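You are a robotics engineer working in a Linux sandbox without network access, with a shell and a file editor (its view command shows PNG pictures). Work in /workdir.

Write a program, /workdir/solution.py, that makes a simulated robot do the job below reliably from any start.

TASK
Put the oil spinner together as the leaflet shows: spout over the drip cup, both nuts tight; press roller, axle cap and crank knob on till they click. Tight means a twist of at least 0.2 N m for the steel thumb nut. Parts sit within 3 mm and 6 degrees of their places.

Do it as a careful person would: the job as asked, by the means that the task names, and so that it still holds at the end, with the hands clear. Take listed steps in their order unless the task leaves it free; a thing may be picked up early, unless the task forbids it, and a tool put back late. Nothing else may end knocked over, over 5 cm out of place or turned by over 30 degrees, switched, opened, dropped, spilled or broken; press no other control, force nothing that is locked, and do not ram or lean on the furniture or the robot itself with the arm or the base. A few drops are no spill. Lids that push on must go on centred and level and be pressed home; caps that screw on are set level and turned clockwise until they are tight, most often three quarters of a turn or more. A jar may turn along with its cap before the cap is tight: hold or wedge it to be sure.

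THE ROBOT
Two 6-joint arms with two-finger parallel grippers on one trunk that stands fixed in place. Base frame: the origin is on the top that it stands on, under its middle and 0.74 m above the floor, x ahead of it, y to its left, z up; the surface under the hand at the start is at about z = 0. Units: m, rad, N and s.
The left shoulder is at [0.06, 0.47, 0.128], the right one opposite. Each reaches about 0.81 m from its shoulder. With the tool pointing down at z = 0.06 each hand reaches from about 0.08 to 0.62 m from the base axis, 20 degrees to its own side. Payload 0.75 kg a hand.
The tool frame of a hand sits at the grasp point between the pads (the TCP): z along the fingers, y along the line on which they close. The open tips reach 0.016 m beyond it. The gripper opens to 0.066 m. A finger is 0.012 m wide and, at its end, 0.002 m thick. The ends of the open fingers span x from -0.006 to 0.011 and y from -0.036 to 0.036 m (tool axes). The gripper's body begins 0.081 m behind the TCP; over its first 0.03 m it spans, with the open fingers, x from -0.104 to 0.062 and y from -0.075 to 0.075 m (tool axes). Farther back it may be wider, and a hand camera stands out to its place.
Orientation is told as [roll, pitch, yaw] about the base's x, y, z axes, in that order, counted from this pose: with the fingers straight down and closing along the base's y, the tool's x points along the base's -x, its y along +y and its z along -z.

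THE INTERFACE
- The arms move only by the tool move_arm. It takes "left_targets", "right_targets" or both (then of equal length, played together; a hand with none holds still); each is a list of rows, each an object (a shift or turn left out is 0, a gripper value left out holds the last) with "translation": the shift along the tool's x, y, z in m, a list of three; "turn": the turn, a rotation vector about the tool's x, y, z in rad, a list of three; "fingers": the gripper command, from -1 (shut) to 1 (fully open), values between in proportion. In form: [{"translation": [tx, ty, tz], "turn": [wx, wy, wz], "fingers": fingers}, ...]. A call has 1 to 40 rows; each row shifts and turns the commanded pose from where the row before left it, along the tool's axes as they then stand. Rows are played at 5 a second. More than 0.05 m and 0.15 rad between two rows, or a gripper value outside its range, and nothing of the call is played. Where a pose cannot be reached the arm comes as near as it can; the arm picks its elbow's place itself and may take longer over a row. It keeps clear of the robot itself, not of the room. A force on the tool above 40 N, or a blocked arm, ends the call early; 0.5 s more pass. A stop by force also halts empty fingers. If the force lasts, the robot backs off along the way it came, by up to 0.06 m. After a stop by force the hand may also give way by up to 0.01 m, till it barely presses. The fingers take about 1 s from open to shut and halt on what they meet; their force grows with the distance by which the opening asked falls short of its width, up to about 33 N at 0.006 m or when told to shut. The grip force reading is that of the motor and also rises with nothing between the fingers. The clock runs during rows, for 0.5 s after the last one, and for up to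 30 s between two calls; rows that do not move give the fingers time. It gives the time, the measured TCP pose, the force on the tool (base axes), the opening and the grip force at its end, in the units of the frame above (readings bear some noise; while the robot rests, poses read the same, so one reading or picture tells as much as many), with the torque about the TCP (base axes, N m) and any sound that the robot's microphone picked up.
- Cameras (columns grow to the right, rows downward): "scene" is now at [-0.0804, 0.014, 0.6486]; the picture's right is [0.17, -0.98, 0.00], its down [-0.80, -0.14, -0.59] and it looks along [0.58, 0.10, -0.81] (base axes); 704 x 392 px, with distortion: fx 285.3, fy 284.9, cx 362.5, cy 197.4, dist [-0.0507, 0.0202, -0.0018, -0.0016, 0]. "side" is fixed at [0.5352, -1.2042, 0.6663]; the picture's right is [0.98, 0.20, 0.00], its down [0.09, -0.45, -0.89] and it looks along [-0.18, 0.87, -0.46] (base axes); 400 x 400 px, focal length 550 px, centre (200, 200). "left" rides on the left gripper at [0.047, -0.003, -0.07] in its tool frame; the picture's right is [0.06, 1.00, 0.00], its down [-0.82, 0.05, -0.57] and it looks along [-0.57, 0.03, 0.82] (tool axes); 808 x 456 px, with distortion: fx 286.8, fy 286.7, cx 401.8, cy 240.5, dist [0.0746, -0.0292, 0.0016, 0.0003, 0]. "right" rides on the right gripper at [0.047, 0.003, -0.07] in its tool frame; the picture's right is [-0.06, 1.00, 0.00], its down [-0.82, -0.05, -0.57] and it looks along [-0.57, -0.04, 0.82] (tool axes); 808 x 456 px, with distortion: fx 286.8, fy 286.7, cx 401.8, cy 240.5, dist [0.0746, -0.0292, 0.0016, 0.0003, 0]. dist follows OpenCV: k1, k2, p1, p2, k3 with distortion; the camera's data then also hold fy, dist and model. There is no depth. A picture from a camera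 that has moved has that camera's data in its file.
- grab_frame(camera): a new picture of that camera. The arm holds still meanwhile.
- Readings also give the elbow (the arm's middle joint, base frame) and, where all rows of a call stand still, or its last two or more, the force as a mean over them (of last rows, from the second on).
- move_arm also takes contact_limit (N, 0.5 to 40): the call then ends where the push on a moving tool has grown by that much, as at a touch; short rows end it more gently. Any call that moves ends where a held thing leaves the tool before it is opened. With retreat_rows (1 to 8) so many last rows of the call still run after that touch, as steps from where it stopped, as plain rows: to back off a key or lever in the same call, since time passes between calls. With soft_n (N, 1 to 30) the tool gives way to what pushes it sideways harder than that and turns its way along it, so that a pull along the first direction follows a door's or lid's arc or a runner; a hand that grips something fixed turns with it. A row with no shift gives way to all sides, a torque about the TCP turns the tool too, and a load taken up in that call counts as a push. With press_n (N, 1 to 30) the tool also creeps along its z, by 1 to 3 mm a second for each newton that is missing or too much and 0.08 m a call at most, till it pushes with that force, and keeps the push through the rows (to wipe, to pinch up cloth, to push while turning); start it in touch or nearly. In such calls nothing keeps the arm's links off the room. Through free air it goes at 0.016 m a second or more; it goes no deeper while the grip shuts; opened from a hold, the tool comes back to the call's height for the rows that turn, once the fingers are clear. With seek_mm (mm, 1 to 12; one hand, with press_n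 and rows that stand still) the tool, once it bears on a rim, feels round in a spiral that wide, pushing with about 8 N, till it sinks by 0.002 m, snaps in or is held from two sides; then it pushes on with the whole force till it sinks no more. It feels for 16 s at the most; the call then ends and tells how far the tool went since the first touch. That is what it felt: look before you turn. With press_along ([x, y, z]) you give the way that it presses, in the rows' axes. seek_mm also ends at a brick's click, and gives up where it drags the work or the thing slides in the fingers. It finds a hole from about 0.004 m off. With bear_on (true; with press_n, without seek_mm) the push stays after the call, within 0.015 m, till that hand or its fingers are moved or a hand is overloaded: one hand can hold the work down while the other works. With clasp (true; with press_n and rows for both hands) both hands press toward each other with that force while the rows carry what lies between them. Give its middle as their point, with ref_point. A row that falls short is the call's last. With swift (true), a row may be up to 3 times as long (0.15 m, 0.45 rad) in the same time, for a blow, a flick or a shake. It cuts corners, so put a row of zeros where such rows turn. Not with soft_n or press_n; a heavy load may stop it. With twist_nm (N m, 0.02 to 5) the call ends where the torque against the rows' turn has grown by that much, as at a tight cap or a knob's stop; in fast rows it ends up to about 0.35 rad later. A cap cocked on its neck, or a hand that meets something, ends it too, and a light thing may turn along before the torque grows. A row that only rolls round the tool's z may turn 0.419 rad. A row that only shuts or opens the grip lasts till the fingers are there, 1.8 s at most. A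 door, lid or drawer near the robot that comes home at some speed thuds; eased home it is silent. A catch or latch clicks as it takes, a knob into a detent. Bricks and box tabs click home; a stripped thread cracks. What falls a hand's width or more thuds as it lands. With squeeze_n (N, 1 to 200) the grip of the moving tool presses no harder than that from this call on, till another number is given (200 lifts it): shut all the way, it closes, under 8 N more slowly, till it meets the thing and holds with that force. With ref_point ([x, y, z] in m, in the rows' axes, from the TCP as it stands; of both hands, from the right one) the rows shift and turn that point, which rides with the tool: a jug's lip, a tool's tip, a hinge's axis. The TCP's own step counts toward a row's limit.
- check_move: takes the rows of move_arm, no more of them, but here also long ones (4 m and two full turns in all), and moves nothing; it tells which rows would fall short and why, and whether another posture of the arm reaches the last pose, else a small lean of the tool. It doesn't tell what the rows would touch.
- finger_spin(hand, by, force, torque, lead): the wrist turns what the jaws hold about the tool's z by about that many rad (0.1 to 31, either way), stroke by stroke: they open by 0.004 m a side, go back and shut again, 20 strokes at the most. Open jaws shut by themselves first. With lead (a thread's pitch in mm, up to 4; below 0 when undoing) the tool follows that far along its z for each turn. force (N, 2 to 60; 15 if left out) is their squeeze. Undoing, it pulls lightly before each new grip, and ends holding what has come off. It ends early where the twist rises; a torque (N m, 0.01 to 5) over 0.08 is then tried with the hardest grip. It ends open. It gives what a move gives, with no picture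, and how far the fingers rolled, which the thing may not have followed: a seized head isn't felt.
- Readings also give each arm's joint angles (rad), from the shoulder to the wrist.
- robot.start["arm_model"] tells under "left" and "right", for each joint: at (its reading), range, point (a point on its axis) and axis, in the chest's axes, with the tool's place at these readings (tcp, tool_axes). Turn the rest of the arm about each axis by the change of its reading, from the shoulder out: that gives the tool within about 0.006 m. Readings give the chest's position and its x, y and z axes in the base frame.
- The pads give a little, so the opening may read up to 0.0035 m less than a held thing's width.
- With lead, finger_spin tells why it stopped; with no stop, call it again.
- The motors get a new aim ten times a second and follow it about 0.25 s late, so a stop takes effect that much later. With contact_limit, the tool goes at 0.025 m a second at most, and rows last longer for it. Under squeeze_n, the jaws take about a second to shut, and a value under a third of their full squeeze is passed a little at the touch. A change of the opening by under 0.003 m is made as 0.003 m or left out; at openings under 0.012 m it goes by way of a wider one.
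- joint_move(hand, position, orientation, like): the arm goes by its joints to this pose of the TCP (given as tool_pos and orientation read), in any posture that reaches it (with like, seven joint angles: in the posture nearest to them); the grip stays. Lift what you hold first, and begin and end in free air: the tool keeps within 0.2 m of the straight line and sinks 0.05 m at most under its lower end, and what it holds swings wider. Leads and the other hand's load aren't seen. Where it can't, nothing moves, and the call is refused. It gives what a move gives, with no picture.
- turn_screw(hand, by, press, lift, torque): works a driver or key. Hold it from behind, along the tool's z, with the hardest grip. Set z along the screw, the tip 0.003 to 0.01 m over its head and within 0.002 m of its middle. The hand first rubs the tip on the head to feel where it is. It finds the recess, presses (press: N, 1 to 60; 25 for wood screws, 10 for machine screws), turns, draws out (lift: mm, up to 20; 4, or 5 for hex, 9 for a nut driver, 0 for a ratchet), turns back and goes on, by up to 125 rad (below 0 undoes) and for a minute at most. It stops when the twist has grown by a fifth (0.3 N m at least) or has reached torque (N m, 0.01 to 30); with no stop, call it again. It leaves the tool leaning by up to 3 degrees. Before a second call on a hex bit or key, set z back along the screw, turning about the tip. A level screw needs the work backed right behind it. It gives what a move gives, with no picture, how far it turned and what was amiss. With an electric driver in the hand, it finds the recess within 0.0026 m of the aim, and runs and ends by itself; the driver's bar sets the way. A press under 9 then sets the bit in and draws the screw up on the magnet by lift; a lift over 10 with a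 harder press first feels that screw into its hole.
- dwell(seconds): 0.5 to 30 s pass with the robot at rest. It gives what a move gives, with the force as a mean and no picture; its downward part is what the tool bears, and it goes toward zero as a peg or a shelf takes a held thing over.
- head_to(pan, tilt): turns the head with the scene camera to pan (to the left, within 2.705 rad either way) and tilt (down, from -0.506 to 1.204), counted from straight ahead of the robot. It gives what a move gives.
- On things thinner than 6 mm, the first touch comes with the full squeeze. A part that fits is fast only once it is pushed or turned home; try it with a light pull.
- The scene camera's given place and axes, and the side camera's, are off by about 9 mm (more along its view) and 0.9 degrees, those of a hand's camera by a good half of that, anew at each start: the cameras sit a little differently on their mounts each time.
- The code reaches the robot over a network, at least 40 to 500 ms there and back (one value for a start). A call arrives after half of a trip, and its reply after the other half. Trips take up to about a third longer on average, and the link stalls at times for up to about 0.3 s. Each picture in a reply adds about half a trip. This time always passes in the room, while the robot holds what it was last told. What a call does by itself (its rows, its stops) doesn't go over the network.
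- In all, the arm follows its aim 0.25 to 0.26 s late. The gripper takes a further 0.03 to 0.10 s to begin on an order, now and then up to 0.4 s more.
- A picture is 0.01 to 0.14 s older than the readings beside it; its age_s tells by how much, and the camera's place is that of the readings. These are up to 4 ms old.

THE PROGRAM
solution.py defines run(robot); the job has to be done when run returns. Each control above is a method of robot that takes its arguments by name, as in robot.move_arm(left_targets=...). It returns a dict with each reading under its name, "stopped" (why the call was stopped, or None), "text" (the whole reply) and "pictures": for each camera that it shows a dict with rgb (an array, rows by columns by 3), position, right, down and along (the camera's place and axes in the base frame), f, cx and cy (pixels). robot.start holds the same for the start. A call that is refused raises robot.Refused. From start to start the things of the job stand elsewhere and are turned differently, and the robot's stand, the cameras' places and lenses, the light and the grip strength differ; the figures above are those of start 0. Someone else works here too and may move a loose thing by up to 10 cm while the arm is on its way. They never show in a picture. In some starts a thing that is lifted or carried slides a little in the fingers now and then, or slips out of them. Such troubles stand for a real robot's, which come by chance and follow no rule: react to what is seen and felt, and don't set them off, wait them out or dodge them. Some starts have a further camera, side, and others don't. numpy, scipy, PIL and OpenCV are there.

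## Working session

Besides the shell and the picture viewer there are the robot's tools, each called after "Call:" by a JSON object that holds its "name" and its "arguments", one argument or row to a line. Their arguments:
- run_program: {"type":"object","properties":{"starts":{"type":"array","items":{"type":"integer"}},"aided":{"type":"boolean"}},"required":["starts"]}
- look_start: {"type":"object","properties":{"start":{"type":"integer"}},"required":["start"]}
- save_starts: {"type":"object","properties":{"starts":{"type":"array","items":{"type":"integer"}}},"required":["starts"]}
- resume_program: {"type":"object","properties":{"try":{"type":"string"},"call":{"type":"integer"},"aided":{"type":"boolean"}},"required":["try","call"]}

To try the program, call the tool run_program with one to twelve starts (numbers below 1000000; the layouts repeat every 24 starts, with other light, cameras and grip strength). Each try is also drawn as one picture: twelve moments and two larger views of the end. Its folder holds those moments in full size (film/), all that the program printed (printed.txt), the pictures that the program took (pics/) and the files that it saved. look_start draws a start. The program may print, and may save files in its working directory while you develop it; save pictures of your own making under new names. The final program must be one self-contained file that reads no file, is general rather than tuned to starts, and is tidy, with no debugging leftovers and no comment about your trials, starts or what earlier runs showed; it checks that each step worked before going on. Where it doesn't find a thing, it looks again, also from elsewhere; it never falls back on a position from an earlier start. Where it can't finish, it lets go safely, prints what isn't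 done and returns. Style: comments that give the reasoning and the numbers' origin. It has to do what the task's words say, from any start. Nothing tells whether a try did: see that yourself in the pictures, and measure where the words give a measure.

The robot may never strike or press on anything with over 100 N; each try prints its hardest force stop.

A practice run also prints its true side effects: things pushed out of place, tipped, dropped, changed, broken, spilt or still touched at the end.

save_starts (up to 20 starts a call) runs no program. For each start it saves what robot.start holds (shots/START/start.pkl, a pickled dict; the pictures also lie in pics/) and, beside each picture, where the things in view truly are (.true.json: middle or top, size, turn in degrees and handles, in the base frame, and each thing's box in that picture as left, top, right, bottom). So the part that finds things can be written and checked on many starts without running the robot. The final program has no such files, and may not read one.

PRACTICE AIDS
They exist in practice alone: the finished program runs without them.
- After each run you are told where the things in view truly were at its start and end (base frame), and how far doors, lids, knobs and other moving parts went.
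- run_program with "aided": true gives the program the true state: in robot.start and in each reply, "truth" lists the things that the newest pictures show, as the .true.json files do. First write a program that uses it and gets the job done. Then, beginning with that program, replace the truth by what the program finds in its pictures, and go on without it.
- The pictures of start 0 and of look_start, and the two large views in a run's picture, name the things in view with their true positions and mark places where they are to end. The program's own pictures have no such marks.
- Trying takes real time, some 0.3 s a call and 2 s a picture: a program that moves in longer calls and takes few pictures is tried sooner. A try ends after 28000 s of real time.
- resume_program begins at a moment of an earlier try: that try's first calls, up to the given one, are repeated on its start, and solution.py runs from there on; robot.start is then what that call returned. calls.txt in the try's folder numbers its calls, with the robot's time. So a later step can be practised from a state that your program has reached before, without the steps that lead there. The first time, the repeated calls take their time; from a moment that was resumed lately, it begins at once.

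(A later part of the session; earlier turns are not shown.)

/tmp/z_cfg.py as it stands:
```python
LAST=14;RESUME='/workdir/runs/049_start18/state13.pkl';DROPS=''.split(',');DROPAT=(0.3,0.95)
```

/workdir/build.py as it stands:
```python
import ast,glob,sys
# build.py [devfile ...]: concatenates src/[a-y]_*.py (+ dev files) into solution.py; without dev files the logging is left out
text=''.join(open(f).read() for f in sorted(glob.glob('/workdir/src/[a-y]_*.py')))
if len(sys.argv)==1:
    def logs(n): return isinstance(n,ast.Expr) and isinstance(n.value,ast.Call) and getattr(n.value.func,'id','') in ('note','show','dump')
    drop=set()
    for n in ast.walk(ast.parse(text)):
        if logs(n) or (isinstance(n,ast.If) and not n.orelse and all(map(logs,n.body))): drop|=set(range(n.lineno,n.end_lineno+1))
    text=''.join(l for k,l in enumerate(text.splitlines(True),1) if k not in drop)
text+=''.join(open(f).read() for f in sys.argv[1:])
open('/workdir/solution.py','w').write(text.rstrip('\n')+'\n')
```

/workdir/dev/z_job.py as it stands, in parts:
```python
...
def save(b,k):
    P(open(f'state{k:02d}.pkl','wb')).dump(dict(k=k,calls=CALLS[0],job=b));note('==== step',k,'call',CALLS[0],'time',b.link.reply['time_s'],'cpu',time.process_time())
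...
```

```bash
cd /workdir; dev/st.sh 053_start18 KNOB 220 2>/dev/null | grep -v "^ *rest" | head -100; cat dev/st.sh; cat dev/mk.sh
```

```text
#!/bin/bash
# st.sh run step : the log of one step, shortened
awk -v s="$2" '/==== step/{p=($3==s)} p' runs/$1/log.txt | grep -v "^ *\[v0" | sed 's/ B \[[^]]*\] [-0-9.]* / /; s/  */ /g; s/\[ /[/g' | cut -c1-${3:-150}
#!/bin/bash
# mk.sh LAST [statefile] ; env DROPS="lid,drum" DROPAT="0.3,0.95"
cd /workdir; echo "LAST=$1;RESUME='$2';DROPS='$DROPS'.split(',');DROPAT=(${DROPAT:-0.3,0.95})" > /tmp/z_cfg.py; python build.py dev/z_note.py /tmp/z_cfg.py dev/z_job.py && python -c "import solution"
```

```bash
cd /workdir; cat runs/053_start18/log.txt | grep -v "^ *\[v0" | grep -v "^ *rest" | sed 's/ B \[[^]]*\] [-0-9.]* / /; s/  */ /g; s/\[ /[/g' | cut -c1-230 | head -110; ls runs/053_start18 runs/053_start18/pics | head -60
```

```text
/workdir/runs/049_start18/state13.pkl
==== step 13 call 613 time 1264.10 cpu 1.39
orient hand wheel [0.78] -0.27
wheel True [-0. 0. -0.23 0.26 0.03 -0.98]
measure crank knob 0.84 [-0.67 -1.61 -0.04]
 hole [1. 0.]
orient crank knob [1.] 0.00
awkward crank knob inf 5.17 34.00 [0. 0. 5.]
 >> 619 move_arm left hand out of reach, approached as far as the arm can: row 6 (row 6: the arm would meet the robot's body; short by 0.008 m and 0.122 rad)
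measure crank knob 0.91 [0.13 0.46 -0.04]
 hole [1. 0.]
 >> 621 move_arm left hand out of reach, approached as far as the arm can: row 5 (row 5: the arm would meet the robot's body; short by 0.004 m and 0.017 rad)
measure crank knob 0.85 [-0.21 -0.38 -0.04]
 hole [1. 0.]
 >> 623 move_arm left hand out of reach, approached as far as the arm can: row 1 (row 1: the arm would meet the robot's body; short by 0.033 m and 0.14 rad)
 >> 624 move_arm left hand out of reach, approached as far as the arm can: row 1 (row 1: the arm would meet the robot's body; short by 0.033 m and 0.14 rad)
 >> 625 move_arm left hand out of reach, approached as far as the arm can: row 1 (row 1: the arm would meet the robot's body; short by 0.029 m and 0.14 rad)
 >> 626 move_arm left hand out of reach, approached as far as the arm can: row 1 (row 1: the arm would meet the robot's body; short by 0.032 m and 0.14 rad)
 settle 4 [-1.12 -4.96 6.25 2.35 4.43 -25.69] [-89.71 -86.24 132.53 10.21 75.33 -154.63] [-0.74 1.3 1.07 1.3 -1.3 -1.3 ] [-0.5, -1.5, 5.6]
 >> 627 move_arm left hand out of reach, approached as far as the arm can: row 1 (row 1: the arm would meet the robot's body; short by 0.031 m and 0.14 rad)
 settle 5 [-1.12 -4.97 6.25 2.35 4.23 -25.59] [-89.71 -86.25 132.57 10.21 75.3 -154.64] [-0.87 1.3 1.3 1.3 -1.3 -1.3 ] [-0.1, 0.4, 5.1]
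 >> 628 move_arm left hand out of reach, approached as far as the arm can: row 1 (row 1: the arm would meet the robot's body; short by 0.032 m and 0.14 rad)
 settle 6 [-1.12 -4.97 6.25 2.35 4.13 -25.49] [-89.71 -86.25 132.6 10.21 75.27 -154.64] [-1. 1.3 1.3 1.3 -1.3 -1.3] [-0.6, 0.1, 5.3]
MISHAP the hand does not get to the crank knob 
spot 0.65 0.65
base 0.65 461 [-0.03 0.23 -0.11 -0.4 ] 0.28
orient hand wheel [0.69] 0.30
wheel True [-0. 0. -1.34 0.03 0.32 -0.62]
awkward crank knob inf 5.74 -38.00 [0. 0. 5.]
 >> 643 move_arm left hand out of reach, approached as far as the arm can: row 18 (row 18: the arm would meet the robot's body; short by 0.007 m and 0.052 rad)
measure crank knob 0.69 [0.12 -0.72 -0.02]
 hole [0. 0.]
 >> 645 move_arm left hand out of reach, approached as far as the arm can: row 4 (row 4: the arm would meet the robot's body; short by 0.013 m and 0.017 rad)
measure crank knob 0.59 [-0.19 0.16 -0.13]
 hole [0. 0.]
 settle 4 [-0.22 0.08 0.3 -0.05 -0.78 1.71] [-92.04 -75.35 132.08 11.77 70.28 12.89] [-0.31 -0.41 0.28 0.04 -0.3 0.2 ] [0.0, -8.6, -5.6]
gripped crank knob 16.80 33.00
 T [-312. -219. 9.] tilt 90 yaw 78.00 [0.0, 0.018] inhand err [-0.69 0.82 0.26]
grip crank knob 0.90 109 [-0.02 -0.15 0.14 -0.61 0.11 -0.13] free 0.94 [-0.15 -0.6 0.16 0.11 -0.06 -0.21]
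 T [-187. -238. 58.] tilt 118 yaw 222.00 [0.039, 0.077] inhand err [-1.05 -0.13 -5.82]
 wide 0.30 1.00 [-0.68 -27.6 0.53 -1.77 -0.02 0.76]
slip? crank knob 1.00 12.96 [-0.68 -27.6 0.53 -1.77 -0.02 0.76] 15.90 votes 108 106 11 59
SLIPPED
 >> 657 move_arm stopped in row 10 (left hand): the force on the tool passed its limit at 45 N (the readings are from after the stop)
MISHAP stopped in row 10 (left hand): the force on the tool passed its limit at 45 N (the readings are from after the stop); the commanded pose is now the measured one 
MISHAP the crank knob could not be stood up 
spot 0.66 0.66
base 0.64 453 [-0.05 0.11 -0.14 -0.3 ] 0.26
dumped hunt 682
 TRUE crank knob [384. 384. 9.] tilt 90 [-0.003, 0.021]
sighted crank knob 0.94 [0.39 0.39 0.01] 90.00 False
orient hand wheel [0.77] 0.21
wheel True [0. 0. 0.3 0.3 0.18 -0.5 ]
measure crank knob 0.81 [0.88 0.39 -0.02]
 hole [0. -1.]
orient crank knob [0.] -1.00
chain crank knob 17.85 [('left', np.int64(25)), ('right', np.int64(27))]
move crank knob left False -0.00
measure crank knob 0.80 [-0.33 -0.03 0.02]
 hole [0. 0.]
measure crank knob 0.67 [0.38 0.02 0.02]
 hole [0. -1.]
gripped crank knob 16.50 33.10
 T [-334. 57. 9.] tilt 90 yaw -8.00 [-0.003, 0.02] inhand err [-3.26 1.17 0.57]
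grip crank knob 0.59 93 [-0. 0.04 0.19 0.5 -0.05 0.35] free 0.71 [0.02 2.36 0.31 0.17 0.02 -0.56]
 T [-71. -238. 64.] tilt 90 yaw 150.00 [0.052, 0.076] inhand err [-0.37 0.32 0.4 ]
slip? crank knob 0.67 0.81 [0. -2.28 -0.14 -0.33 0.03 0.68] 16.50 votes 93 0 0 0
measure crank knob 0.69 [-3.18 -5.65 -0.06]
 hole [0. 0.]
chain crank knob 7.12 [('right', np.int64(27))]
move crank knob right True 30.00
measure crank knob 0.69 [0.33 1.59 -0.08]
 hole [0. -0.64]
measure crank knob 0.79 [-1.17 0.6 0.01]
 hole [0. -1.]
 settle 4 [0.09 -0.08 -0.56 -0.79 -1.08 -1.67] [77.99 -30.89 48.18 29.36 67.81 -86.19] [0.32 -0.16 0.03 -0.32 -0.33 0.2 ] [-1.4, -10.6, -2.7]
gripped crank knob 16.20 32.90
 T [-65. -240. 9.] tilt 90 yaw -30.00 [-0.002, 0.02] inhand err [1.46 -2.01 0.14]
grip crank knob 0.74 72 [-0.01 -0.06 -0.08 0.17 0.08 -0.14] free 0.72 [-0.06 -0.4 -0.13 -0.01 -0.03 0.18]
 T [80. 0. 222.] tilt 1 yaw 28.00 [0.203, 0.24] inhand err [0.27 1.27 2.79]
slip? crank knob 0.80 0.65 [-0.11 1.09 -0.17 0.82 0.07 -1.8 ] 16.20 votes 72 0 0 0
base 0.92 36 [0.11 0.72 -0.5 0.08] 1.01
 drift 0.66 499 [-0.17 -0.75 -0.13]
 off [-0.69 -0.23 -0.56 0.05 0.81 32.5 ]
 T [81. 0. 221.] tilt 1 yaw 28.00 [0.203, 0.239] inhand err [0.28 0.27 1.79]
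spot 0.66 0.66
 T [81. 0. 209.] tilt 1 yaw 28.00 [0.191, 0.227] inhand err [-0.04 1.14 2.62]
slip? crank knob 0.76 0.64 [-0.3 -0.29 -0.59 0.43 -0.09 -0.66] 16.20 votes 72 0 0 0
base 0.94 36 [0.01 0.66 -0.55 0.06] 0.87
 drift 0.65 457 [-0.23 -0.47 -0.86]
 off [-0.25 -0.54 -0.26 0.92 0.31 19.7 ]
settled 0.57 4.04
in -10.92 [-0.04 -0.03 0.01 -0.41 0.44 3.08] [1.5, -0.2, 5.3]
down [-0.06 0.23 -0.21 0.07 0.17 -0.95] [2.8, 1.0, 6.0]
press 3.98 [0.06 0.54 -0.6 -0.79 1.28 -0.99] [1.8, 0.2, 8.7]
press 7.91 [0.62 0.34 0.06 -0.93 1.11 -0.99] [-9.0, -6.4, 3.3]
press 11.85 [0.55 0.52 -0.14 -1.31 1.33 -1.16] [4.6, -0.8, 15.1]
press 15.78 [0.57 0.68 -0.09 -1.41 1.26 -1.13] [-2.0, -3.0, 13.8]
press 19.69 [0.52 0.69 -0.05 -1.48 1.14 -1.23] [-1.5, -4.5, 17.8]
 >> 730 move_arm heard: snap
press 23.60 [0.38 0.54 -0.07 -1.34 1.03 -2.18] [-1.2, -8.0, 20.0]
 T [80. 1. 187.] tilt 0 yaw 29.00 [0.169, 0.205] 
base 0.97 58 [0.03 0.44 -0.53 -0.03] 0.74
 heights 0.87 0.87 0.25 0.25
seated crank knob 0.63 0.87 100 [-0.36 0.59 -0. 0.4 1.19 0.25]
==== step 14 call 734 time 1534.10 cpu 39.73
 T [80. 1. 187.] tilt 0 yaw 29.00 [0.169, 0.205] 
runs/053_start18:
calls.txt
film
film.png
hunt0682.pkl
log.txt
pics
printed.txt
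solution.py
state13.pkl
state14.pkl
v0618_000.jpg
v0620_001.jpg
v0622_002.jpg
v0644_003.jpg
v0646_004.jpg
v0652_005.jpg
v0686_006.jpg
v0688_007.jpg
v0690_008.jpg
v0692_009.jpg
v0701_010.jpg
v0704_011.jpg
v0706_012.jpg
v0712_013.jpg
v0716_014.jpg
v0719_015.jpg
v0734_016.jpg

runs/053_start18/pics:
669_right.json
669_right.png
672_right.json
672_right.png
675_left.json
675_left.png
677_left.json
677_left.png
679_left.json
679_left.png
691_scene.json
691_scene.png
693_left.json
693_left.png
696_right.json
696_right.png
698_right.json
698_right.png
701_left.json
701_left.png
703_left.json
703_left.png
709_left.json
709_left.png
713_left.json
713_left.png
723_scene.json
723_scene.png
725_left.json
725_left.png
```

```bash
cd /workdir; python -c "
from PIL import Image
ims=[Image.open('runs/053_start18/'+n) for n in ['v0618_000.jpg','v0622_002.jpg','v0646_004.jpg','v0652_005.jpg']]
w,h=ims[0].size
print(w,h)
o=Image.new('RGB',(2*w,2*h))
for i,m in enumerate(ims): o.paste(m.resize((w,h)),((i%2)*w,(i//2)*h))
o.save('/tmp/a.png')"; grep -n "KNOB = " -A12 src/b_shapes.py; grep -n "^class Part" -A40 src/b_shapes.py
```

```text
1212 684
290:KNOB = push_on("crank knob", Tube(9, 0, 36, bevel=0.2, dome=3.5), "tan", 16, rests=(LYING, UPRIGHT))
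218:class Part:
219-    name: str
220-    body: Body                  # its first shape has the part's colour
221-    colour: str
222-    width: float                # mm between the pads
223-    floor: float                # mm above the part's foot that the fingertips go down to
224-    grips: tuple = AT_AXIS      # where in its plan the pads may close (mm), and the hand's heading there
225-    rests: tuple = (UPRIGHT,)   # the leans at which it can rest on the table, the usual one first
226-    mark: Body = None           # the detail that tells which way it faces
227-    turns: tuple = ()           # the turns that change nothing but the mark's place
228-    is_round: bool = True       # whether its turn about its own axis is of no account
229-    squeeze: float = 200.0      # N; 200 is the gripper's full force
230-    pad: float = 4.0            # mm along the tool's x at which it is held; the pads' middle is at 4
231-
232-    @cached_property
233-    def height(self):
234-        return self.body.cloud[:, Z].max()
235-
236-    @cached_property
237-    def radius(self):
238-        return length(self.body.cloud[:, :2]).max()
239-
240-    @cached_property
241-    def centre(self):
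242-        """Roughly its centre of mass."""
243-        return np.array([0, 0, self.body.cloud[:, Z].mean()])
244-
245-    @cached_property
246-    def face(self):
247-        """Points on the coloured shape."""
248-        return Body(self.body.shapes[0][0]).surface(max(self.radius / 8, 2.5 * MM))
249-
250-    def resting(self, lean):
251-        """The part's frame as it rests with that lean, its middle over the origin."""
252-        pose = spin(Y, lean) @ shift(z=-self.height / 2)
253-        return shift(z=-apply(pose, self.body.cloud)[:, Z].min()) @ pose
254-
255-
256-ANY_YAW, HALF_TURN = spin(Z, np.arange(0, 360, 1.5) * DEG), spin(Z, np.r_[0, np.pi])
257-SPOUT = Tube(6, 72, 96, "ts", at=(0, 0, 8), turn=spin(X, 90 * DEG))
258-AXLE_PIN = Tube(4, 10, 41, "ts", bevel=0.5, at=(AXLE, 0, 0))
```

View /tmp/a.png

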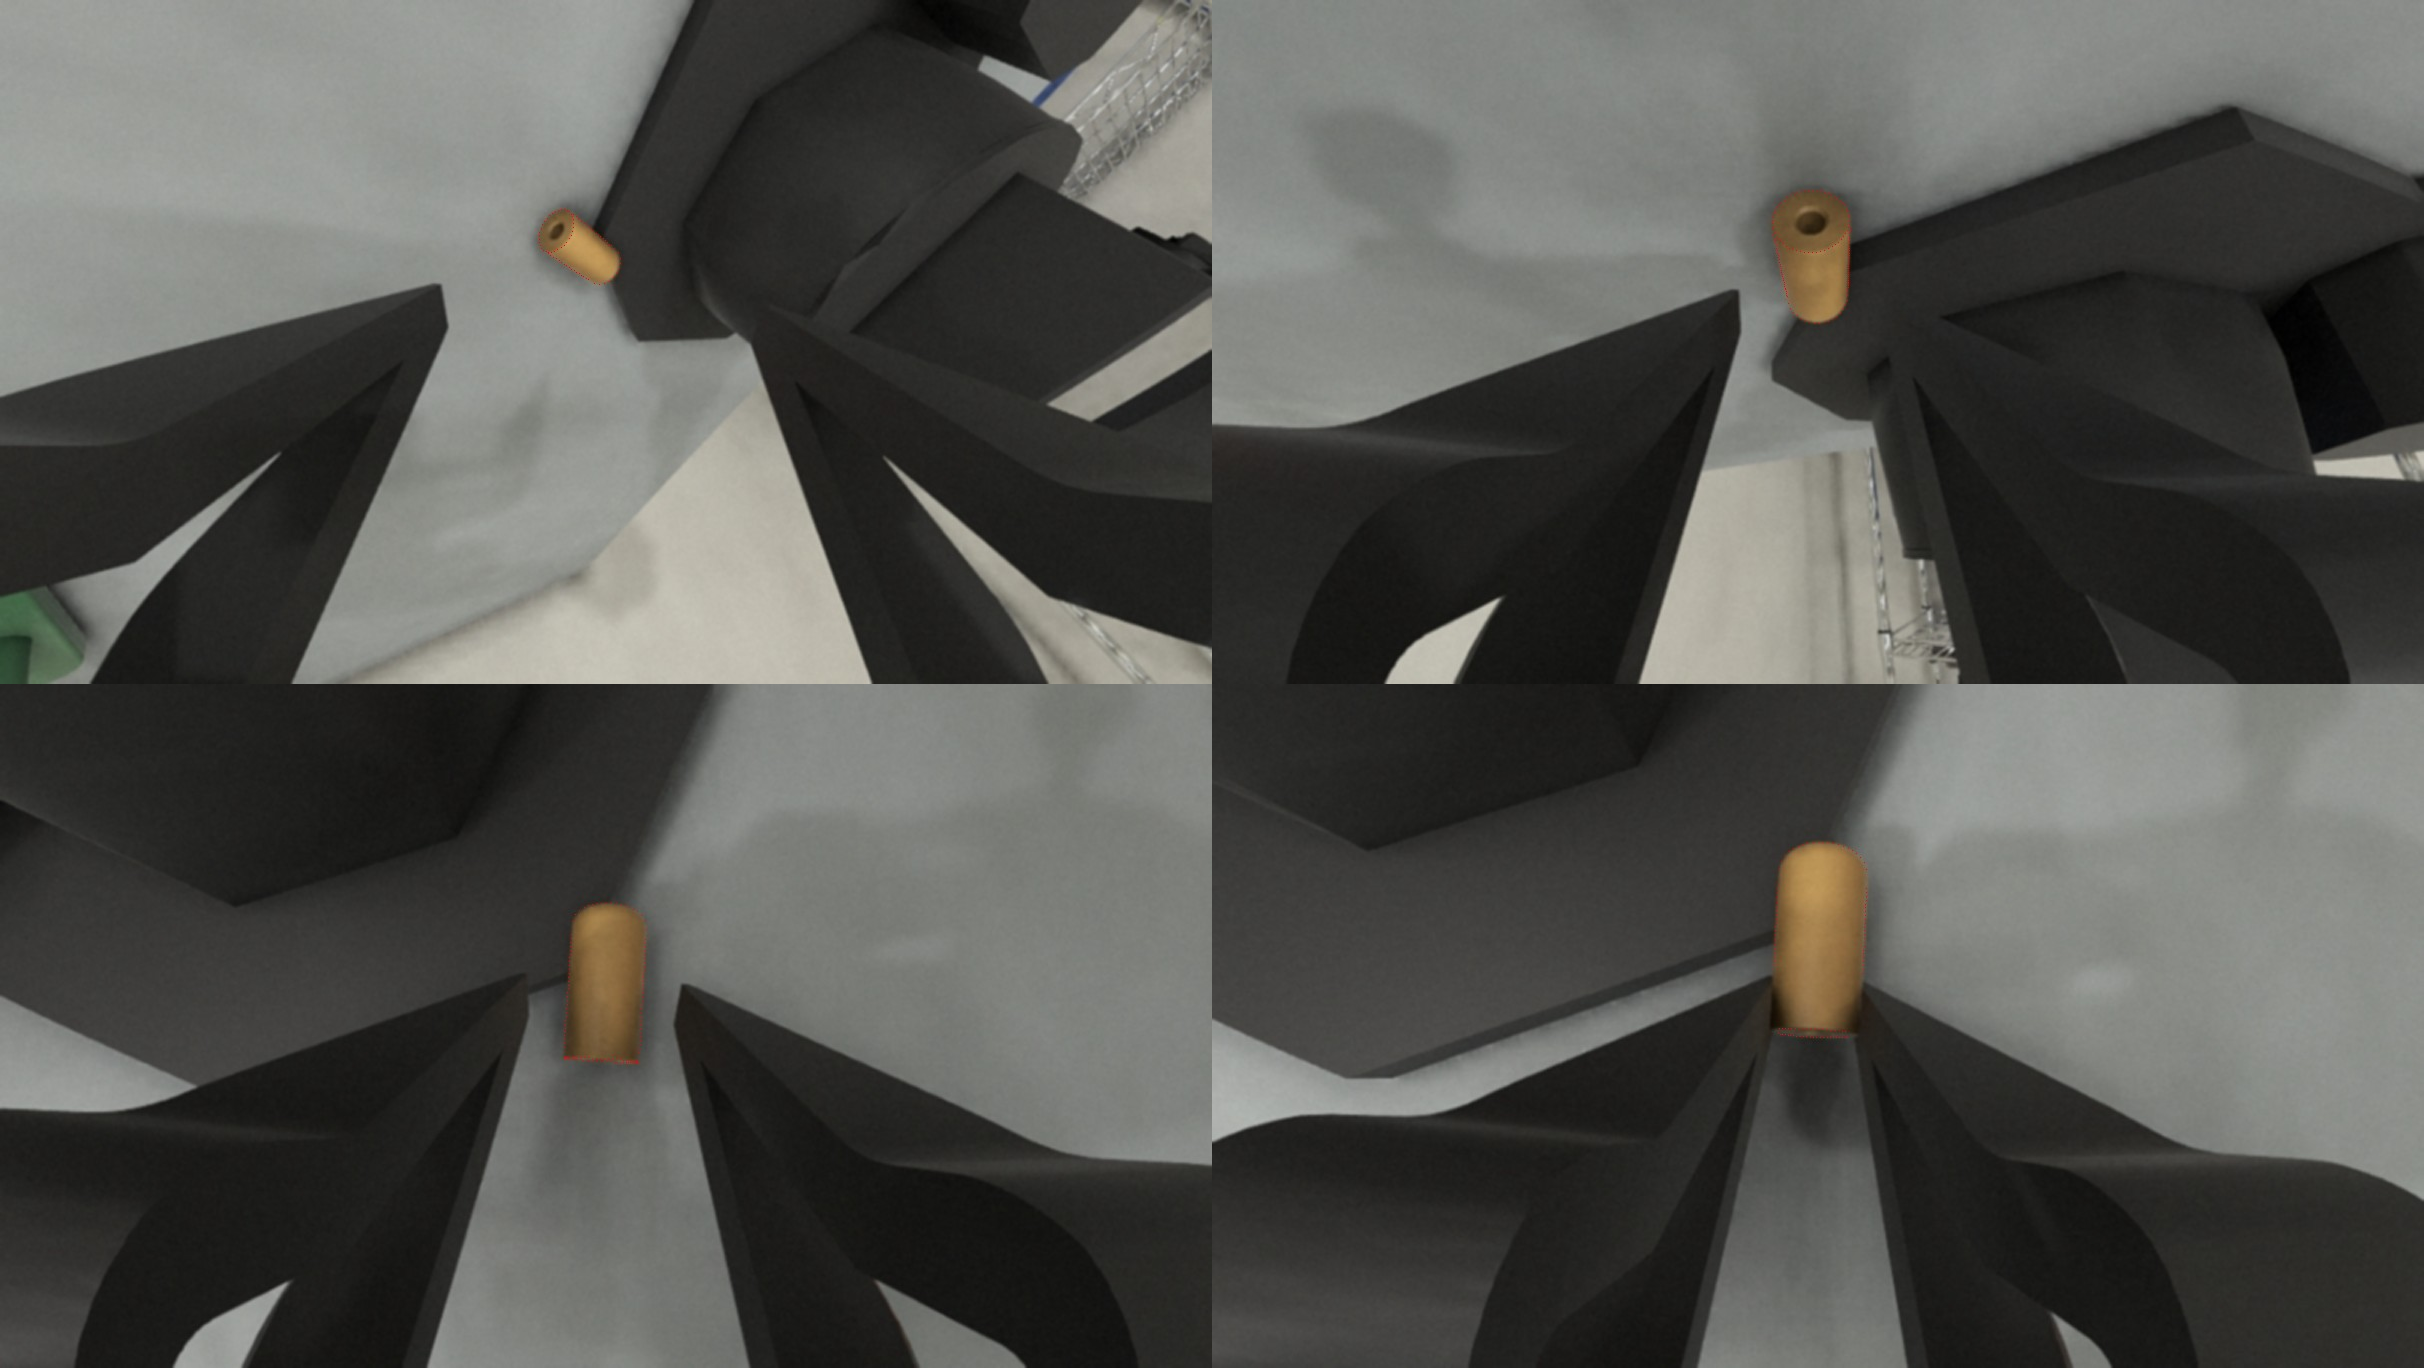

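```bash
cd /workdir; sed -n '/^ *64[5-9]\|^ *65[0-9]/p' runs/053_start18/calls.txt | cut -c1-260; grep -n "rest" runs/053_start18/log.txt | sed -n 18,40p | cut -c1-220; grep -h -B1 SLIPPED runs/04*/log.txt runs/03*/log.txt | grep "slip?" | sed 's/  */ /g; s/\[ /[/g' | cut -c1-120
```

```text
645 1326.2 s move_arm
646 1326.5 s grab_frame
647 1328.0 s move_arm
648 1329.2 s move_arm
649 1330.4 s move_arm
650 1331.7 s move_arm
651 1333.3 s move_arm
652 1333.6 s grab_frame
653 1335.9 s move_arm
654 1337.5 s joint_move
655 1340.0 s move_arm
656 1340.3 s grab_frame
657 1343.3 s move_arm
658 1344.9 s move_arm
659 1346.8 s joint_move
74:      rest 0.75 [386.72 385.73   8.59] 90.00 0.08 [0.62 0.65 0.7  0.61 0.68]
75:      rest 0.88 [386.05 385.82   8.34] 88.39 0.00 [0.73 0.81 0.86 0.93 0.86]
76:      rest 0.93 [386.2  385.78   8.31] 90.00 0.08 [0.7  0.79 0.82 0.85 0.89]
77:      rest 0.88 [386.02 385.83   8.35] 88.28 0.00 [0.73 0.81 0.86 0.91 0.86]
78:      rest 0.94 [386.19 385.78   8.31] 90.00 0.08 [0.7  0.82 0.85 0.85 0.89]
79:      rest 0.88 [386.04 385.81   8.33] 88.34 0.00 [0.7  0.81 0.86 0.91 0.89]
80:      rest 0.94 [386.18 385.77   8.31] 90.00 0.08 [0.7  0.79 0.83 0.85 0.91]
81:      rest 0.70 [386.73 385.68   8.32] 89.88 0.00 [0.57 0.67 0.72 0.63 0.71]
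82:      rest 0.75 [386.73 385.72   8.59] 90.00 0.08 [0.62 0.65 0.7  0.61 0.68]
83:      rest 0.69 [386.8  385.61   8.2 ] 88.99 0.00 [0.54 0.71 0.61 0.67 0.68]
84:      rest 0.80 [386.73 385.65   8.64] 90.00 0.08 [0.6  0.73 0.69 0.65 0.73]
85:      rest 0.70 [386.84 385.61   8.24] 89.56 0.00 [0.54 0.69 0.59 0.61 0.8 ]
86:      rest 0.80 [386.81 385.65   8.63] 90.00 0.08 [0.54 0.67 0.69 0.61 0.8 ]
87:      rest 0.67 [386.86 385.64   8.31] 89.72 0.00 [0.62 0.67 0.66 0.65 0.67]
88:      rest 0.77 [386.83 385.69   8.88] 90.00 0.08 [0.62 0.67 0.69 0.63 0.7 ]
89:      rest 0.69 [386.78 385.63   8.24] 89.22 0.00 [0.49 0.69 0.56 0.63 0.75]
90:      rest 0.80 [386.72 385.69   8.65] 90.00 0.08 [0.54 0.69 0.69 0.63 0.78]
91:      rest 0.39 [387.42 387.85   8.28] 88.21 0.00 [0.32 0.37 0.36 0.26 0.44]
92:      rest 0.50 [387.37 387.96   8.65] 90.00 0.08 [0.32 0.36 0.44 0.27 0.45]
93:      rest 0.68 [386.8  385.59   8.17] 88.66 0.00 [0.57 0.71 0.61 0.65 0.67]
94:      rest 0.81 [386.74 385.63   8.64] 90.00 0.08 [0.6  0.73 0.72 0.65 0.75]
95:      rest 0.69 [386.8  385.6    8.15] 88.53 0.00 [0.51 0.76 0.58 0.65 0.67]
96:      rest 0.81 [386.72 385.63   8.64] 90.00 0.08 [0.6  0.73 0.69 0.65 0.75]
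slip? bearing bush 0.62 5.49 [0.89 18. -0.61 -0.5 -0.02 -0.01] 20.40 votes 123 70 7 24
slip? bearing bush 0.49 4.02 [0.28 -8.92 -0.18 1.25 -0.03 -1. ] 20.40 votes 126 62 2 17
slip? drum 0.97 7.48 [-1.05 0.05 1.14 0.05 0.18 5.37] 2.10 votes 198 164 15 125
slip? bearing bush 0.66 9.06 [-0.97 25.97 0.88 -1.08 0.38 -3.94] 21.10 votes 115 69 8 33
slip? bearing bush 0.76 1.85 [-0.51 4.43 0.78 -0.05 -0.07 -0.13] 20.40 votes 128 62 13 57
slip? bearing bush 0.78 1.57 [0.24 3.78 -0.51 -0.55 0.09 2.02] 20.40 votes 127 39 10 32
slip? drum 0.95 4.05 [0.95 0.21 0.3 -0.09 -0.11 2.54] 2.40 votes 141 103 13 92
slip? drum 0.88 1.82 [0.67 0.06 0.45 -0.22 0.02 0.47] 3.10 votes 191 78 9 76
slip? drum 0.87 2.19 [0.91 0.06 0.6 -0.11 -0.05 0.01] 3.10 votes 164 90 7 85
slip? lid 0.54 11.42 [-1.44 -12.09 -0.52 -0.03 0.09 0.31] 28.90 votes 196 89 8 41
slip? drum 0.97 2.01 [-0.97 -0.04 0.09 0.09 0.04 -0.17] 2.30 votes 155 88 2 88
slip? drip cup 0.69 6.69 [0.39 -2.19 -0.13 -1.25 -0.13 -2.58] 45.80 votes 210 176 24 141
slip? drum 0.96 7.85 [1.16 0.66 0.14 0.06 -0.18 5.44] 2.10 votes 156 131 21 87
slip? drum 0.88 1.66 [-0.76 0.14 -0.08 -0. 0.12 0.42] 2.00 votes 180 75 0 75
slip? drum 0.94 1.73 [-0.6 0.03 0.34 0.16 0.05 -0.02] 2.30 votes 199 97 0 94
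slip? drum 0.98 6.51 [-1.7 -0.28 2.29 -0.1 -0.1 0.33] 3.20 votes 205 155 25 118
slip? bearing bush 0.63 2.55 [0.18 8.58 -0.18 0.55 -0.05 -0.8 ] 20.80 votes 129 62 14 43
slip? drum 0.78 1.99 [-1.21 -0.02 -0.11 -0.09 -0.08 -0.7 ] 2.10 votes 214 93 0 83
slip? bearing bush 0.57 3.23 [-0.56 5.94 0.04 -0.09 0.11 3.1 ] 20.50 votes 113 77 15 51
slip? spacer sleeve 0.80 1.53 [-0.09 2.52 -0.09 -0.04 -0.03 0.18] 16.30 votes 133 41 7 40
slip? spacer sleeve 0.76 3.37 [-0.18 0.8 0.36 1.2 -0.34 0.68] 16.30 votes 146 90 6 73
slip? bridge bar 0.77 2.37 [-0.71 1.76 0.87 -0.1 0.01 -0.57] 35.30 votes 168 65 2 56
slip? bridge bar 0.82 9.99 [-0. -4.62 0.34 -0.08 -0.01 -0.15] 35.30 votes 241 149 8 110
slip? bridge bar 0.88 3.60 [-1.34 -1.87 0.74 0.27 -0.01 -0.81] 35.30 votes 169 96 6 87
slip? drip cup 0.34 28.31 [-0.82 -35.48 -1.16 -3.56 0.43 -2.09] 47.40 votes 213 200 7 30
slip? drum 0.81 2.77 [0.08 1.73 0.77 -0.36 -0.49 0.84] 2.30 votes 126 49 4 44
slip? spacer sleeve 0.93 1.25 [0.11 0.16 -0.12 0.05 0.11 -1.17] 16.70 votes 150 51 9 44
slip? basket 0.84 5.66 [0.18 -0.21 -0.04 1.64 0.08 5.54] 6.90 votes 254 163 18 143
slip? drum 0.84 15.02 [1.08 -2.4 -3.93 0.08 -0.4 1.1 ] 3.00 votes 215 147 17 83
slip? thumb nut 0.74 1.82 [-0.3 4.43 -0.21 1.17 0.05 -0.73] 24.60 votes 245 92 13 48
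slip? bearing bush 0.64 2.08 [-0.84 7.05 0.29 -0.2 0. 0.24] 21.00 votes 112 52 0 23
slip? drum 0.91 1.55 [-0.69 0.02 -0.02 -0.03 -0.05 0.02] 2.10 votes 196 74 1 74
slip? basket 0.93 1.76 [-0.04 -1.36 -0. -0.15 0.2 -0.07] 6.70 votes 209 66 5 66
slip? drum 0.83 1.34 [0.59 -0.06 0.16 -0.26 -0.1 -0.22] 3.30 votes 183 59 0 57
slip? lid 0.51 9.49 [-0.31 -10.24 -0.13 -0.09 -0.02 0.47] 28.90 votes 193 98 8 52
slip? axle cap 0.57 3.64 [-1.15 -13.69 1.14 2.01 0.08 -4.15] 16.60 votes 83 39 4 18
slip? bearing bush 0.72 6.58 [-0.2 16.63 0.32 -2.1 -0.2 0.98] 20.50 votes 113 80 19 62
slip? drum 0.93 2.31 [0.99 0.21 -0.16 0.11 -0.21 -0.02] 2.20 votes 161 95 4 95
slip? drum 0.99 2.29 [-1.13 0.04 -0.19 -0.14 0.08 0.08] 2.20 votes 167 96 7 96
slip? drum 0.90 6.98 [1.03 0.6 -0.21 0.23 -0.23 5.74] 2.00 votes 177 151 27 109
slip? drum 0.82 2.17 [0.58 -0.5 0.52 0.05 -0.32 0.42] 3.20 votes 191 85 8 85
slip? thumb nut 0.67 3.18 [-0.34 0.98 0.03 0.64 0.1 1.56] 24.30 votes 121 87 3 54
slip? drum 0.88 5.92 [-1.04 0.07 -0.23 -0.07 0.03 5. ] 2.30 votes 164 106 27 77
slip? drum 0.96 1.86 [0.87 -0.04 0.21 -0.17 -0.01 -0.23] 2.70 votes 152 88 1 86
slip? drum 0.91 2.31 [-0.97 0.01 -0.22 -0.19 -0.01 0.3 ] 2.20 votes 141 88 0 85
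slip? thumb nut 0.71 1.68 [0.13 -1.12 -0. -0.14 -0.01 1.42] 24.30 votes 123 55 1 41
slip? drive roller 0.63 1.68 [0.18 4.56 0.01 1.12 0.13 -1.96] 20.00 votes 85 27 0 21
slip? drum 0.92 4.66 [0.96 0.64 -0.33 -0.18 -0.07 4.47] 2.20 votes 176 113 20 91
slip? thumb nut 0.52 1.63 [0.57 -0.62 -0.17 -0.83 -0.56 2.58] 24.00 votes 183 95 29 75
slip? drip cup 0.64 4.17 [0.98 -1.04 -0.02 0.34 0.15 -3.76] 47.10 votes 248 106 14 89
slip? drum 0.86 2.39 [-1.05 0.1 0.21 0.17 0.07 -0.22] 2.10 votes 172 107 1 101
slip? lid 0.63 4.28 [-0.37 -1.46 0.05 0.06 0.02 2.23] 28.80 votes 199 105 29 87
slip? drive roller 0.76 3.45 [0.11 8.17 -0.04 0.7 -0.03 -2.02] 21.00 votes 85 38 1 28
slip? drum 0.93 2.44 [-0.8 -0.02 0.21 0.16 0.09 0.34] 2.20 votes 161 105 13 100
slip? crank knob 0.71 4.60 [-0.2 1.01 0.21 0.96 0.2 2.25] 16.40 votes 117 52 6 32
slip? drum 0.89 2.30 [1.05 -0.02 -0.16 0.13 0.01 0.23] 2.10 votes 135 79 4 78
slip? drum 0.85 1.88 [0.9 -0.07 -0.34 0.27 -0.17 -0.56] 3.00 votes 145 83 0 82
slip? lid 0.48 11.12 [-0.36 -10.92 -0.11 0.2 -0.01 0.11] 28.10 votes 198 81 12 33
slip? spacer sleeve 0.83 1.92 [-0.12 -1.93 0.06 1.49 0.09 -1.04] 16.30 votes 130 44 11 32
slip? thumb nut 0.83 3.63 [0.16 1.31 -0.02 0.45 -0.08 2.02] 24.30 votes 122 101 4 85
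slip? drum 0.94 2.35 [-1.01 0.02 -0.09 -0.07 0.03 0.35] 2.20 votes 158 73 2 70
slip? lid 0.59 8.61 [-0.02 -0.54 0. 0.97 -0.01 4.28] 28.40 votes 198 134 11 104
slip? spacer sleeve 0.68 3.45 [-0.16 1.87 0.02 -1.33 -0.11 5.44] 16.60 votes 108 61 4 45
slip? hand wheel 0.84 2.97 [0.29 0.14 -1.66 -0.07 0.04 2.6 ] 19.00 votes 277 165 29 146
slip? drum 0.78 3.43 [0.77 0.24 1.97 2.08 -0.06 0.52] 3.10 votes 191 103 4 89
slip? bearing bush 0.70 0.98 [0.45 3.88 -0.13 0.51 -0.03 -1.47] 20.70 votes 114 14 0 12
slip? bearing bush 0.56 2.45 [0.05 8.89 -0.03 0.21 -0. 0.18] 20.30 votes 143 63 0 37
slip? drum 0.95 2.65 [1.13 0.03 0.04 -0.04 -0.06 0.04] 2.40 votes 145 92 6 92
slip? lid 0.56 13.84 [-0.23 0.52 0.09 2.41 0.01 5.99] 28.20 votes 208 137 12 87
slip? bridge bar 0.83 13.01 [-0.35 5.63 0.18 1.06 0.02 4.45] 35.70 votes 217 143 24 90
slip? thumb nut 0.80 2.22 [-0.11 -2.03 0.06 0.5 -0.04 0.44] 24.50 votes 163 91 3 83
slip? drum 0.78 2.01 [-1.13 -0.05 -0.12 -0.13 -0.08 -0.11] 2.10 votes 204 83 2 80
slip? bridge bar 0.82 9.76 [-0.24 3.97 0.11 1.56 0.02 3.87] 35.50 votes 239 165 9 106
slip? thumb nut 0.77 1.94 [-0.02 1.3 -0. -0.07 0.02 1.83] 24.10 votes 126 54 3 51
slip? drum 0.89 2.46 [0.87 -0.05 0.79 -0.14 0.01 0.13] 3.20 votes 194 107 12 107
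slip? drive roller 0.84 3.19 [-0.42 8.87 0.35 0.5 -0.04 -1.21] 20.40 votes 99 55 3 48
slip? drive roller 0.90 1.46 [0.26 3.28 -0.07 -0.19 0.03 0.13] 21.00 votes 98 14 0 14
slip? drum 0.56 1.10 [0.37 0.28 0.47 0.47 0.13 0.34] 2.30 votes 148 17 0 17
slip? lid 0.56 19.91 [-1.3 -21.38 -0.25 -0.66 0.03 0.27] 28.90 votes 194 120 18 72
slip? bridge bar 0.85 0.95 [-0.03 0.7 -0.12 0.28 -0.02 -0.85] 35.50 votes 204 33 3 30
slip? crank knob 0.59 3.10 [-0.76 0.42 1.06 -0.74 0.14 -1.73] 16.40 votes 89 67 15 44
slip? crank knob 0.46 1.09 [0.72 2.12 -0.72 0.3 0.23 -1.77] 16.40 votes 88 16 0 14
slip? crank knob 0.63 1.44 [-0.39 9.77 0.28 0.3 -0.23 -0.69] 16.40 votes 90 19 6 14
slip? crank knob 0.80 5.58 [0.01 8.12 -0.16 0.98 0. 6.05] 16.40 votes 90 62 10 43
slip? bearing bush 0.67 0.85 [0.15 4.04 -0.04 0.63 0.12 -1.63] 20.60 votes 106 12 0 12
slip? bearing bush 0.74 8.17 [-0.31 26.49 0.33 -1.46 -0.4 1.78] 20.60 votes 111 78 12 38
slip? drum 0.96 2.27 [-1.1 -0.01 0.11 0.14 0.06 -0.19] 2.30 votes 149 90 3 90
slip? crank knob 0.71 1.68 [-0.46 4.22 0.84 0.09 0.28 -1.38] 16.50 votes 103 22 4 14
slip? drum 0.97 2.27 [1.01 -0.09 -0.21 0.17 0.01 -0.17] 2.20 votes 159 88 3 88
slip? bridge bar 0.82 7.58 [0.18 3.07 0.09 -0.05 -0.02 2.57] 35.50 votes 224 124 3 98
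slip? drive roller 0.79 1.32 [1. 3.04 -0.23 -0.01 0.22 -0.25] 21.00 votes 94 15 0 15
slip? crank knob 0.59 4.23 [-0.39 -0.04 0.52 0.63 -0.1 3.21] 16.20 votes 105 50 3 33
slip? drum 0.89 1.87 [-0.98 0.02 -0.11 -0.05 0.06 0.28] 2.00 votes 181 82 1 82
slip? drum 0.94 2.08 [-0.88 0.07 0.23 0.02 0.06 0.01] 2.30 votes 200 105 2 101
slip? axle cap 0.75 1.03 [-0.41 -2.59 0.22 0.71 -0.04 -2. ] 17.10 votes 60 17 0 17
slip? bearing bush 0.38 26.21 [0.46 38.91 -0.88 4.44 0.05 10.17] 20.70 votes 105 98 15 34
slip? drum 0.94 6.17 [1.06 0.1 0.32 -0.11 -0.16 4.48] 2.40 votes 143 113 15 94
slip? basket 0.76 1.52 [0.11 -0.04 -0.05 0.53 -0.01 1.05] 7.10 votes 269 107 5 104
slip? drum 0.76 1.90 [-1.19 -0.06 -0.01 -0.04 -0.11 -0.35] 2.10 votes 203 80 0 77
slip? drive roller 0.88 1.24 [-0.44 -2.19 0.23 0.46 -0.02 -0.38] 21.00 votes 100 14 1 7
slip? drum 0.98 6.27 [0.97 0.98 0.49 -0.04 -0.22 4.26] 2.20 votes 163 133 23 95
slip? basket 0.90 4.68 [0.17 -0.48 -0. 0.12 0.01 4.08] 7.00 votes 193 119 14 113
slip? drive roller 0.80 1.26 [1.22 2.96 -0.31 -0.02 0.2 -0.14] 21.00 votes 93 13 2 11
slip? drum 0.95 1.07 [-0.25 0.06 0.21 0.16 0.04 0.06] 2.30 votes 203 29 0 28
slip? drive roller 0.89 4.00 [0.78 -4.06 -0.6 1.41 -0.08 -0.48] 20.40 votes 104 69 4 67
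slip? drum 0.89 7.05 [-0.79 -2.52 0.8 -0.02 0.15 5.32] 2.10 votes 198 139 22 109
slip? thumb nut 0.75 5.40 [0.41 1.37 -0.19 1.14 0.01 2.13] 24.20 votes 126 122 1 73
slip? crank knob 0.68 1.21 [-0.32 1.23 0.41 0.01 -0.06 -1.04] 16.20 votes 105 17 3 11
slip? drip cup 0.44 6.95 [-0.17 0.08 -0.01 -0.7 0.04 -4.41] 45.00 votes 227 163 32 104
slip? drum 0.83 2.29 [0.81 -0.04 1.42 1.08 -0.03 -0.03] 3.20 votes 173 97 1 87
slip? crank knob 0.58 1.09 [0.05 -1.52 -0.1 0.47 -0.1 -1.6 ] 16.60 votes 112 23 5 19
slip? drum 0.88 2.44 [1.01 0.05 0.49 -0.25 -0.05 0.25] 3.10 votes 191 99 13 97
slip? drum 0.92 3.87 [-1.25 -0.19 1.45 -0.26 0.05 0.2 ] 2.70 votes 78 33 1 28
slip? drum 0.82 6.77 [2.18 -0.58 -1.95 0.06 -0.06 -0.09] 2.70 votes 232 184 26 139
slip? drum 0.93 2.64 [-0.87 0.86 -0.5 -0.47 -0.11 0.36] 2.10 votes 147 72 3 64
slip? spacer sleeve 0.60 1.28 [0.21 1.71 0.03 -1.12 -0.16 3.32] 16.50 votes 98 23 0 21
slip? thumb nut 0.78 1.19 [0.42 1.96 -0.01 -0.29 -0.07 1.49] 24.30 votes 131 23 1 20
slip? bearing bush 0.70 1.23 [0.01 3.98 0.01 0.78 0.14 -1.94] 20.70 votes 112 26 8 23
slip? bearing bush 0.61 3.30 [-0.44 8.85 0.21 -0.47 -0.03 0.88] 20.70 votes 106 69 0 53
slip? drum 0.95 2.79 [-1.25 0.01 -0.06 -0.02 0.06 0.03] 2.30 votes 153 109 6 107
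slip? drum 0.87 1.72 [-0.68 0.15 -0.3 -0.23 0.1 0.6 ] 2.00 votes 184 83 3 80
slip? axle cap 0.72 1.19 [-0.16 1.89 0.15 0.35 0.2 0.4 ] 16.80 votes 60 6 0 6
```

```bash
cd /workdir; cp -r src /tmp/src_054; grep -n "errand\|\.withdraw(\|approach(" src/*.py dev/*.py | cut -c1-170; sed -n 1,118p src/a_head.py
```

```text
src/e_arm.py:100:        self.errand = None              # while the hand is down among things: its goal, and how far it came down
src/e_arm.py:231:        """Goes straight up to the height from which the errand began."""
src/e_arm.py:232:        goal, lift = self.errand
src/e_arm.py:234:        self.errand = None
src/g_bench.py:68:    def approach(self, arm, goal, lift, opening=None):
src/g_bench.py:71:        arm.errand = goal, lift
src/h_job.py:188:        self.approach(arm, thing.pose @ move.grasp, lift, open_for(part))
src/h_job.py:204:        arm.withdraw()
src/h_job.py:209:        arm.withdraw()
src/h_job.py:220:        self.approach(arm, stop.pose @ grasp, stop.lift)
src/h_job.py:235:        self.approach(arm, pose @ inv(arm.held.pose), stop.lift)
src/h_job.py:359:        self.approach(arm, tool_at(0), step.lift)
src/h_job.py:531:            self.approach(arm, hand(high), step.lift, opening)
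src/h_job.py:545:                        arm.withdraw()
src/h_job.py:578:            if arm.errand and arm.has_lost_load:    # it may have dropped onto its pin; the check will tell
src/h_job.py:645:            if arm.errand:
src/h_job.py:646:                self.failed.append(arm.errand[0])
src/h_job.py:649:                arm.withdraw(free=False)
dev/kintest.py:36:        arm=move.arm;s.approach(arm,thing.pose@move.grasp,lift,open_for(thing.part));arm.glide(thing.pose@move.grasp)
dev/kintest.py:38:        arm.op=thing.part.width*MM;s.loose.remove(thing);arm.held=Load(thing.part,inv(move.grasp));arm.withdraw()
dev/kintest.py:40:        t=s.base@s.seat_of(step)@spin(Z,heading)@inv(arm.held.pose);s.approach(arm,t,step.lift);arm.glide(t)
dev/z_job.py:27:            lifting=arm and DROPAT[1]>1 and arm.errand and arm.moves==0 and arm.held.shown is not None and len(k[arm.side+'_targets'])>3
dev/z_job.py:28:            if arm and (lifting or DROPAT[1]<=1 and not arm.errand and len(k[arm.side+'_targets'])>9) and arm.held.part.name in DROPS and len(b.fitted) no
dev/z_stop.py:7:        job.approach(arm,goal,0.05,0.03)
dev/z_stop.py:19:        arm.withdraw()
"""Puts the oil spinner together.

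The leaflet's order: bush and cup, drum, basket, lid, two sleeves, bar, two nuts, wheel and roller, cap and knob.

The holes leave about half a millimetre of play, while the arms' readings are off by millimetres and degrees.
So each arm first measures its own errors by looking at the spinner's base from several sides. After that every
part is measured by the hand's camera on the table, in the fingers and in its place, by fitting its outline
to the picture. A part that one grip cannot take all the way is set down and taken again, by either hand.

Frames are 4 x 4 matrices, in metres; shapes are given in millimetres.
"""
from contextlib import suppress
from dataclasses import dataclass, replace
from functools import cached_property

import cv2
import numpy as np
from numpy.lib.stride_tricks import sliding_window_view
from scipy.optimize import least_squares
from scipy.spatial import ConvexHull, cKDTree
from scipy.spatial.transform import Rotation

MM = 1e-3
DEG = np.pi / 180
EYE = np.eye(4)
X, Y, Z = 0, 1, 2
RANDOM = np.random.default_rng(0)


class Mishap(Exception):
    """A step went wrong in a way that looking again and starting it anew may mend."""


# ---------------------------------------------------------------- frames

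def frame(turn=np.eye(3), place=(0, 0, 0)):
    result = np.eye(4)
    result[:3, :3], result[:3, 3] = turn, place
    return result


def shift(x=0.0, y=0.0, z=0.0):
    """A shift, or an array of them."""
    place = np.stack(np.broadcast_arrays(x, y, z), -1)
    result = np.tile(EYE, place.shape[:-1] + (1, 1))
    result[..., :3, 3] = place
    return result


def spin(axis, angle):
    """A turn about a coordinate axis, or an array of them."""
    result = np.tile(EYE, np.shape(angle) + (1, 1))
    i, j = (axis + 1) % 3, (axis + 2) % 3
    result[..., i, i] = result[..., j, j] = np.cos(angle)
    result[..., j, i], result[..., i, j] = np.sin(angle), -np.sin(angle)
    return result


def nudge(step):
    """The frame of a rotation vector followed by a shift (six numbers)."""
    return frame(Rotation.from_rotvec(step[:3]).as_matrix(), step[3:])


def step_of(pose):
    """The inverse of nudge, also for an array of frames."""
    return np.concatenate([Rotation.from_matrix(pose[..., :3, :3]).as_rotvec(), pose[..., :3, 3]], -1)


def inv(pose):
    result = np.zeros_like(pose)
    result[..., :3, :3] = np.swapaxes(pose[..., :3, :3], -1, -2)
    result[..., :3, 3:] = -result[..., :3, :3] @ pose[..., :3, 3:]
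    result[..., 3, 3] = 1
    return result


def apply(pose, points):
    """Points (n x 3, or a single one) carried by a frame or by each of an array of frames."""
    points = np.asarray(points, float)
    moved = np.atleast_2d(points) @ np.swapaxes(pose[..., :3, :3], -1, -2) + pose[..., None, :3, 3]
    return moved[..., 0, :] if points.ndim == 1 else moved


def about(point, motion):
    """The motion, given in the room's axes, with its turn centred on the point."""
    return shift(*point) @ motion @ shift(*-np.asarray(point))


def length(vectors):
    return np.linalg.norm(vectors, axis=-1)


def unit(vectors):
    return vectors / (length(vectors)[..., None] + 1e-12)


def span(low, high, step):
    """Evenly spaced values with both ends, at most one step apart."""
    return np.linspace(low, high, max(int(np.ceil((high - low) / step - 1e-9)), 1) + 1)


def grid(*axes):
    return [values.ravel() for values in np.meshgrid(*axes, indexing="ij")]


def yaw_of(pose):
    return np.arctan2(pose[1, 0], pose[0, 0])


def flattened(pose):
    """The pose as it would stand on the table."""
    return shift(*pose[:2, 3]) @ spin(Z, yaw_of(pose))


def lean_of(pose):
    return np.arccos(np.clip(pose[2, 2], -1, 1))
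```

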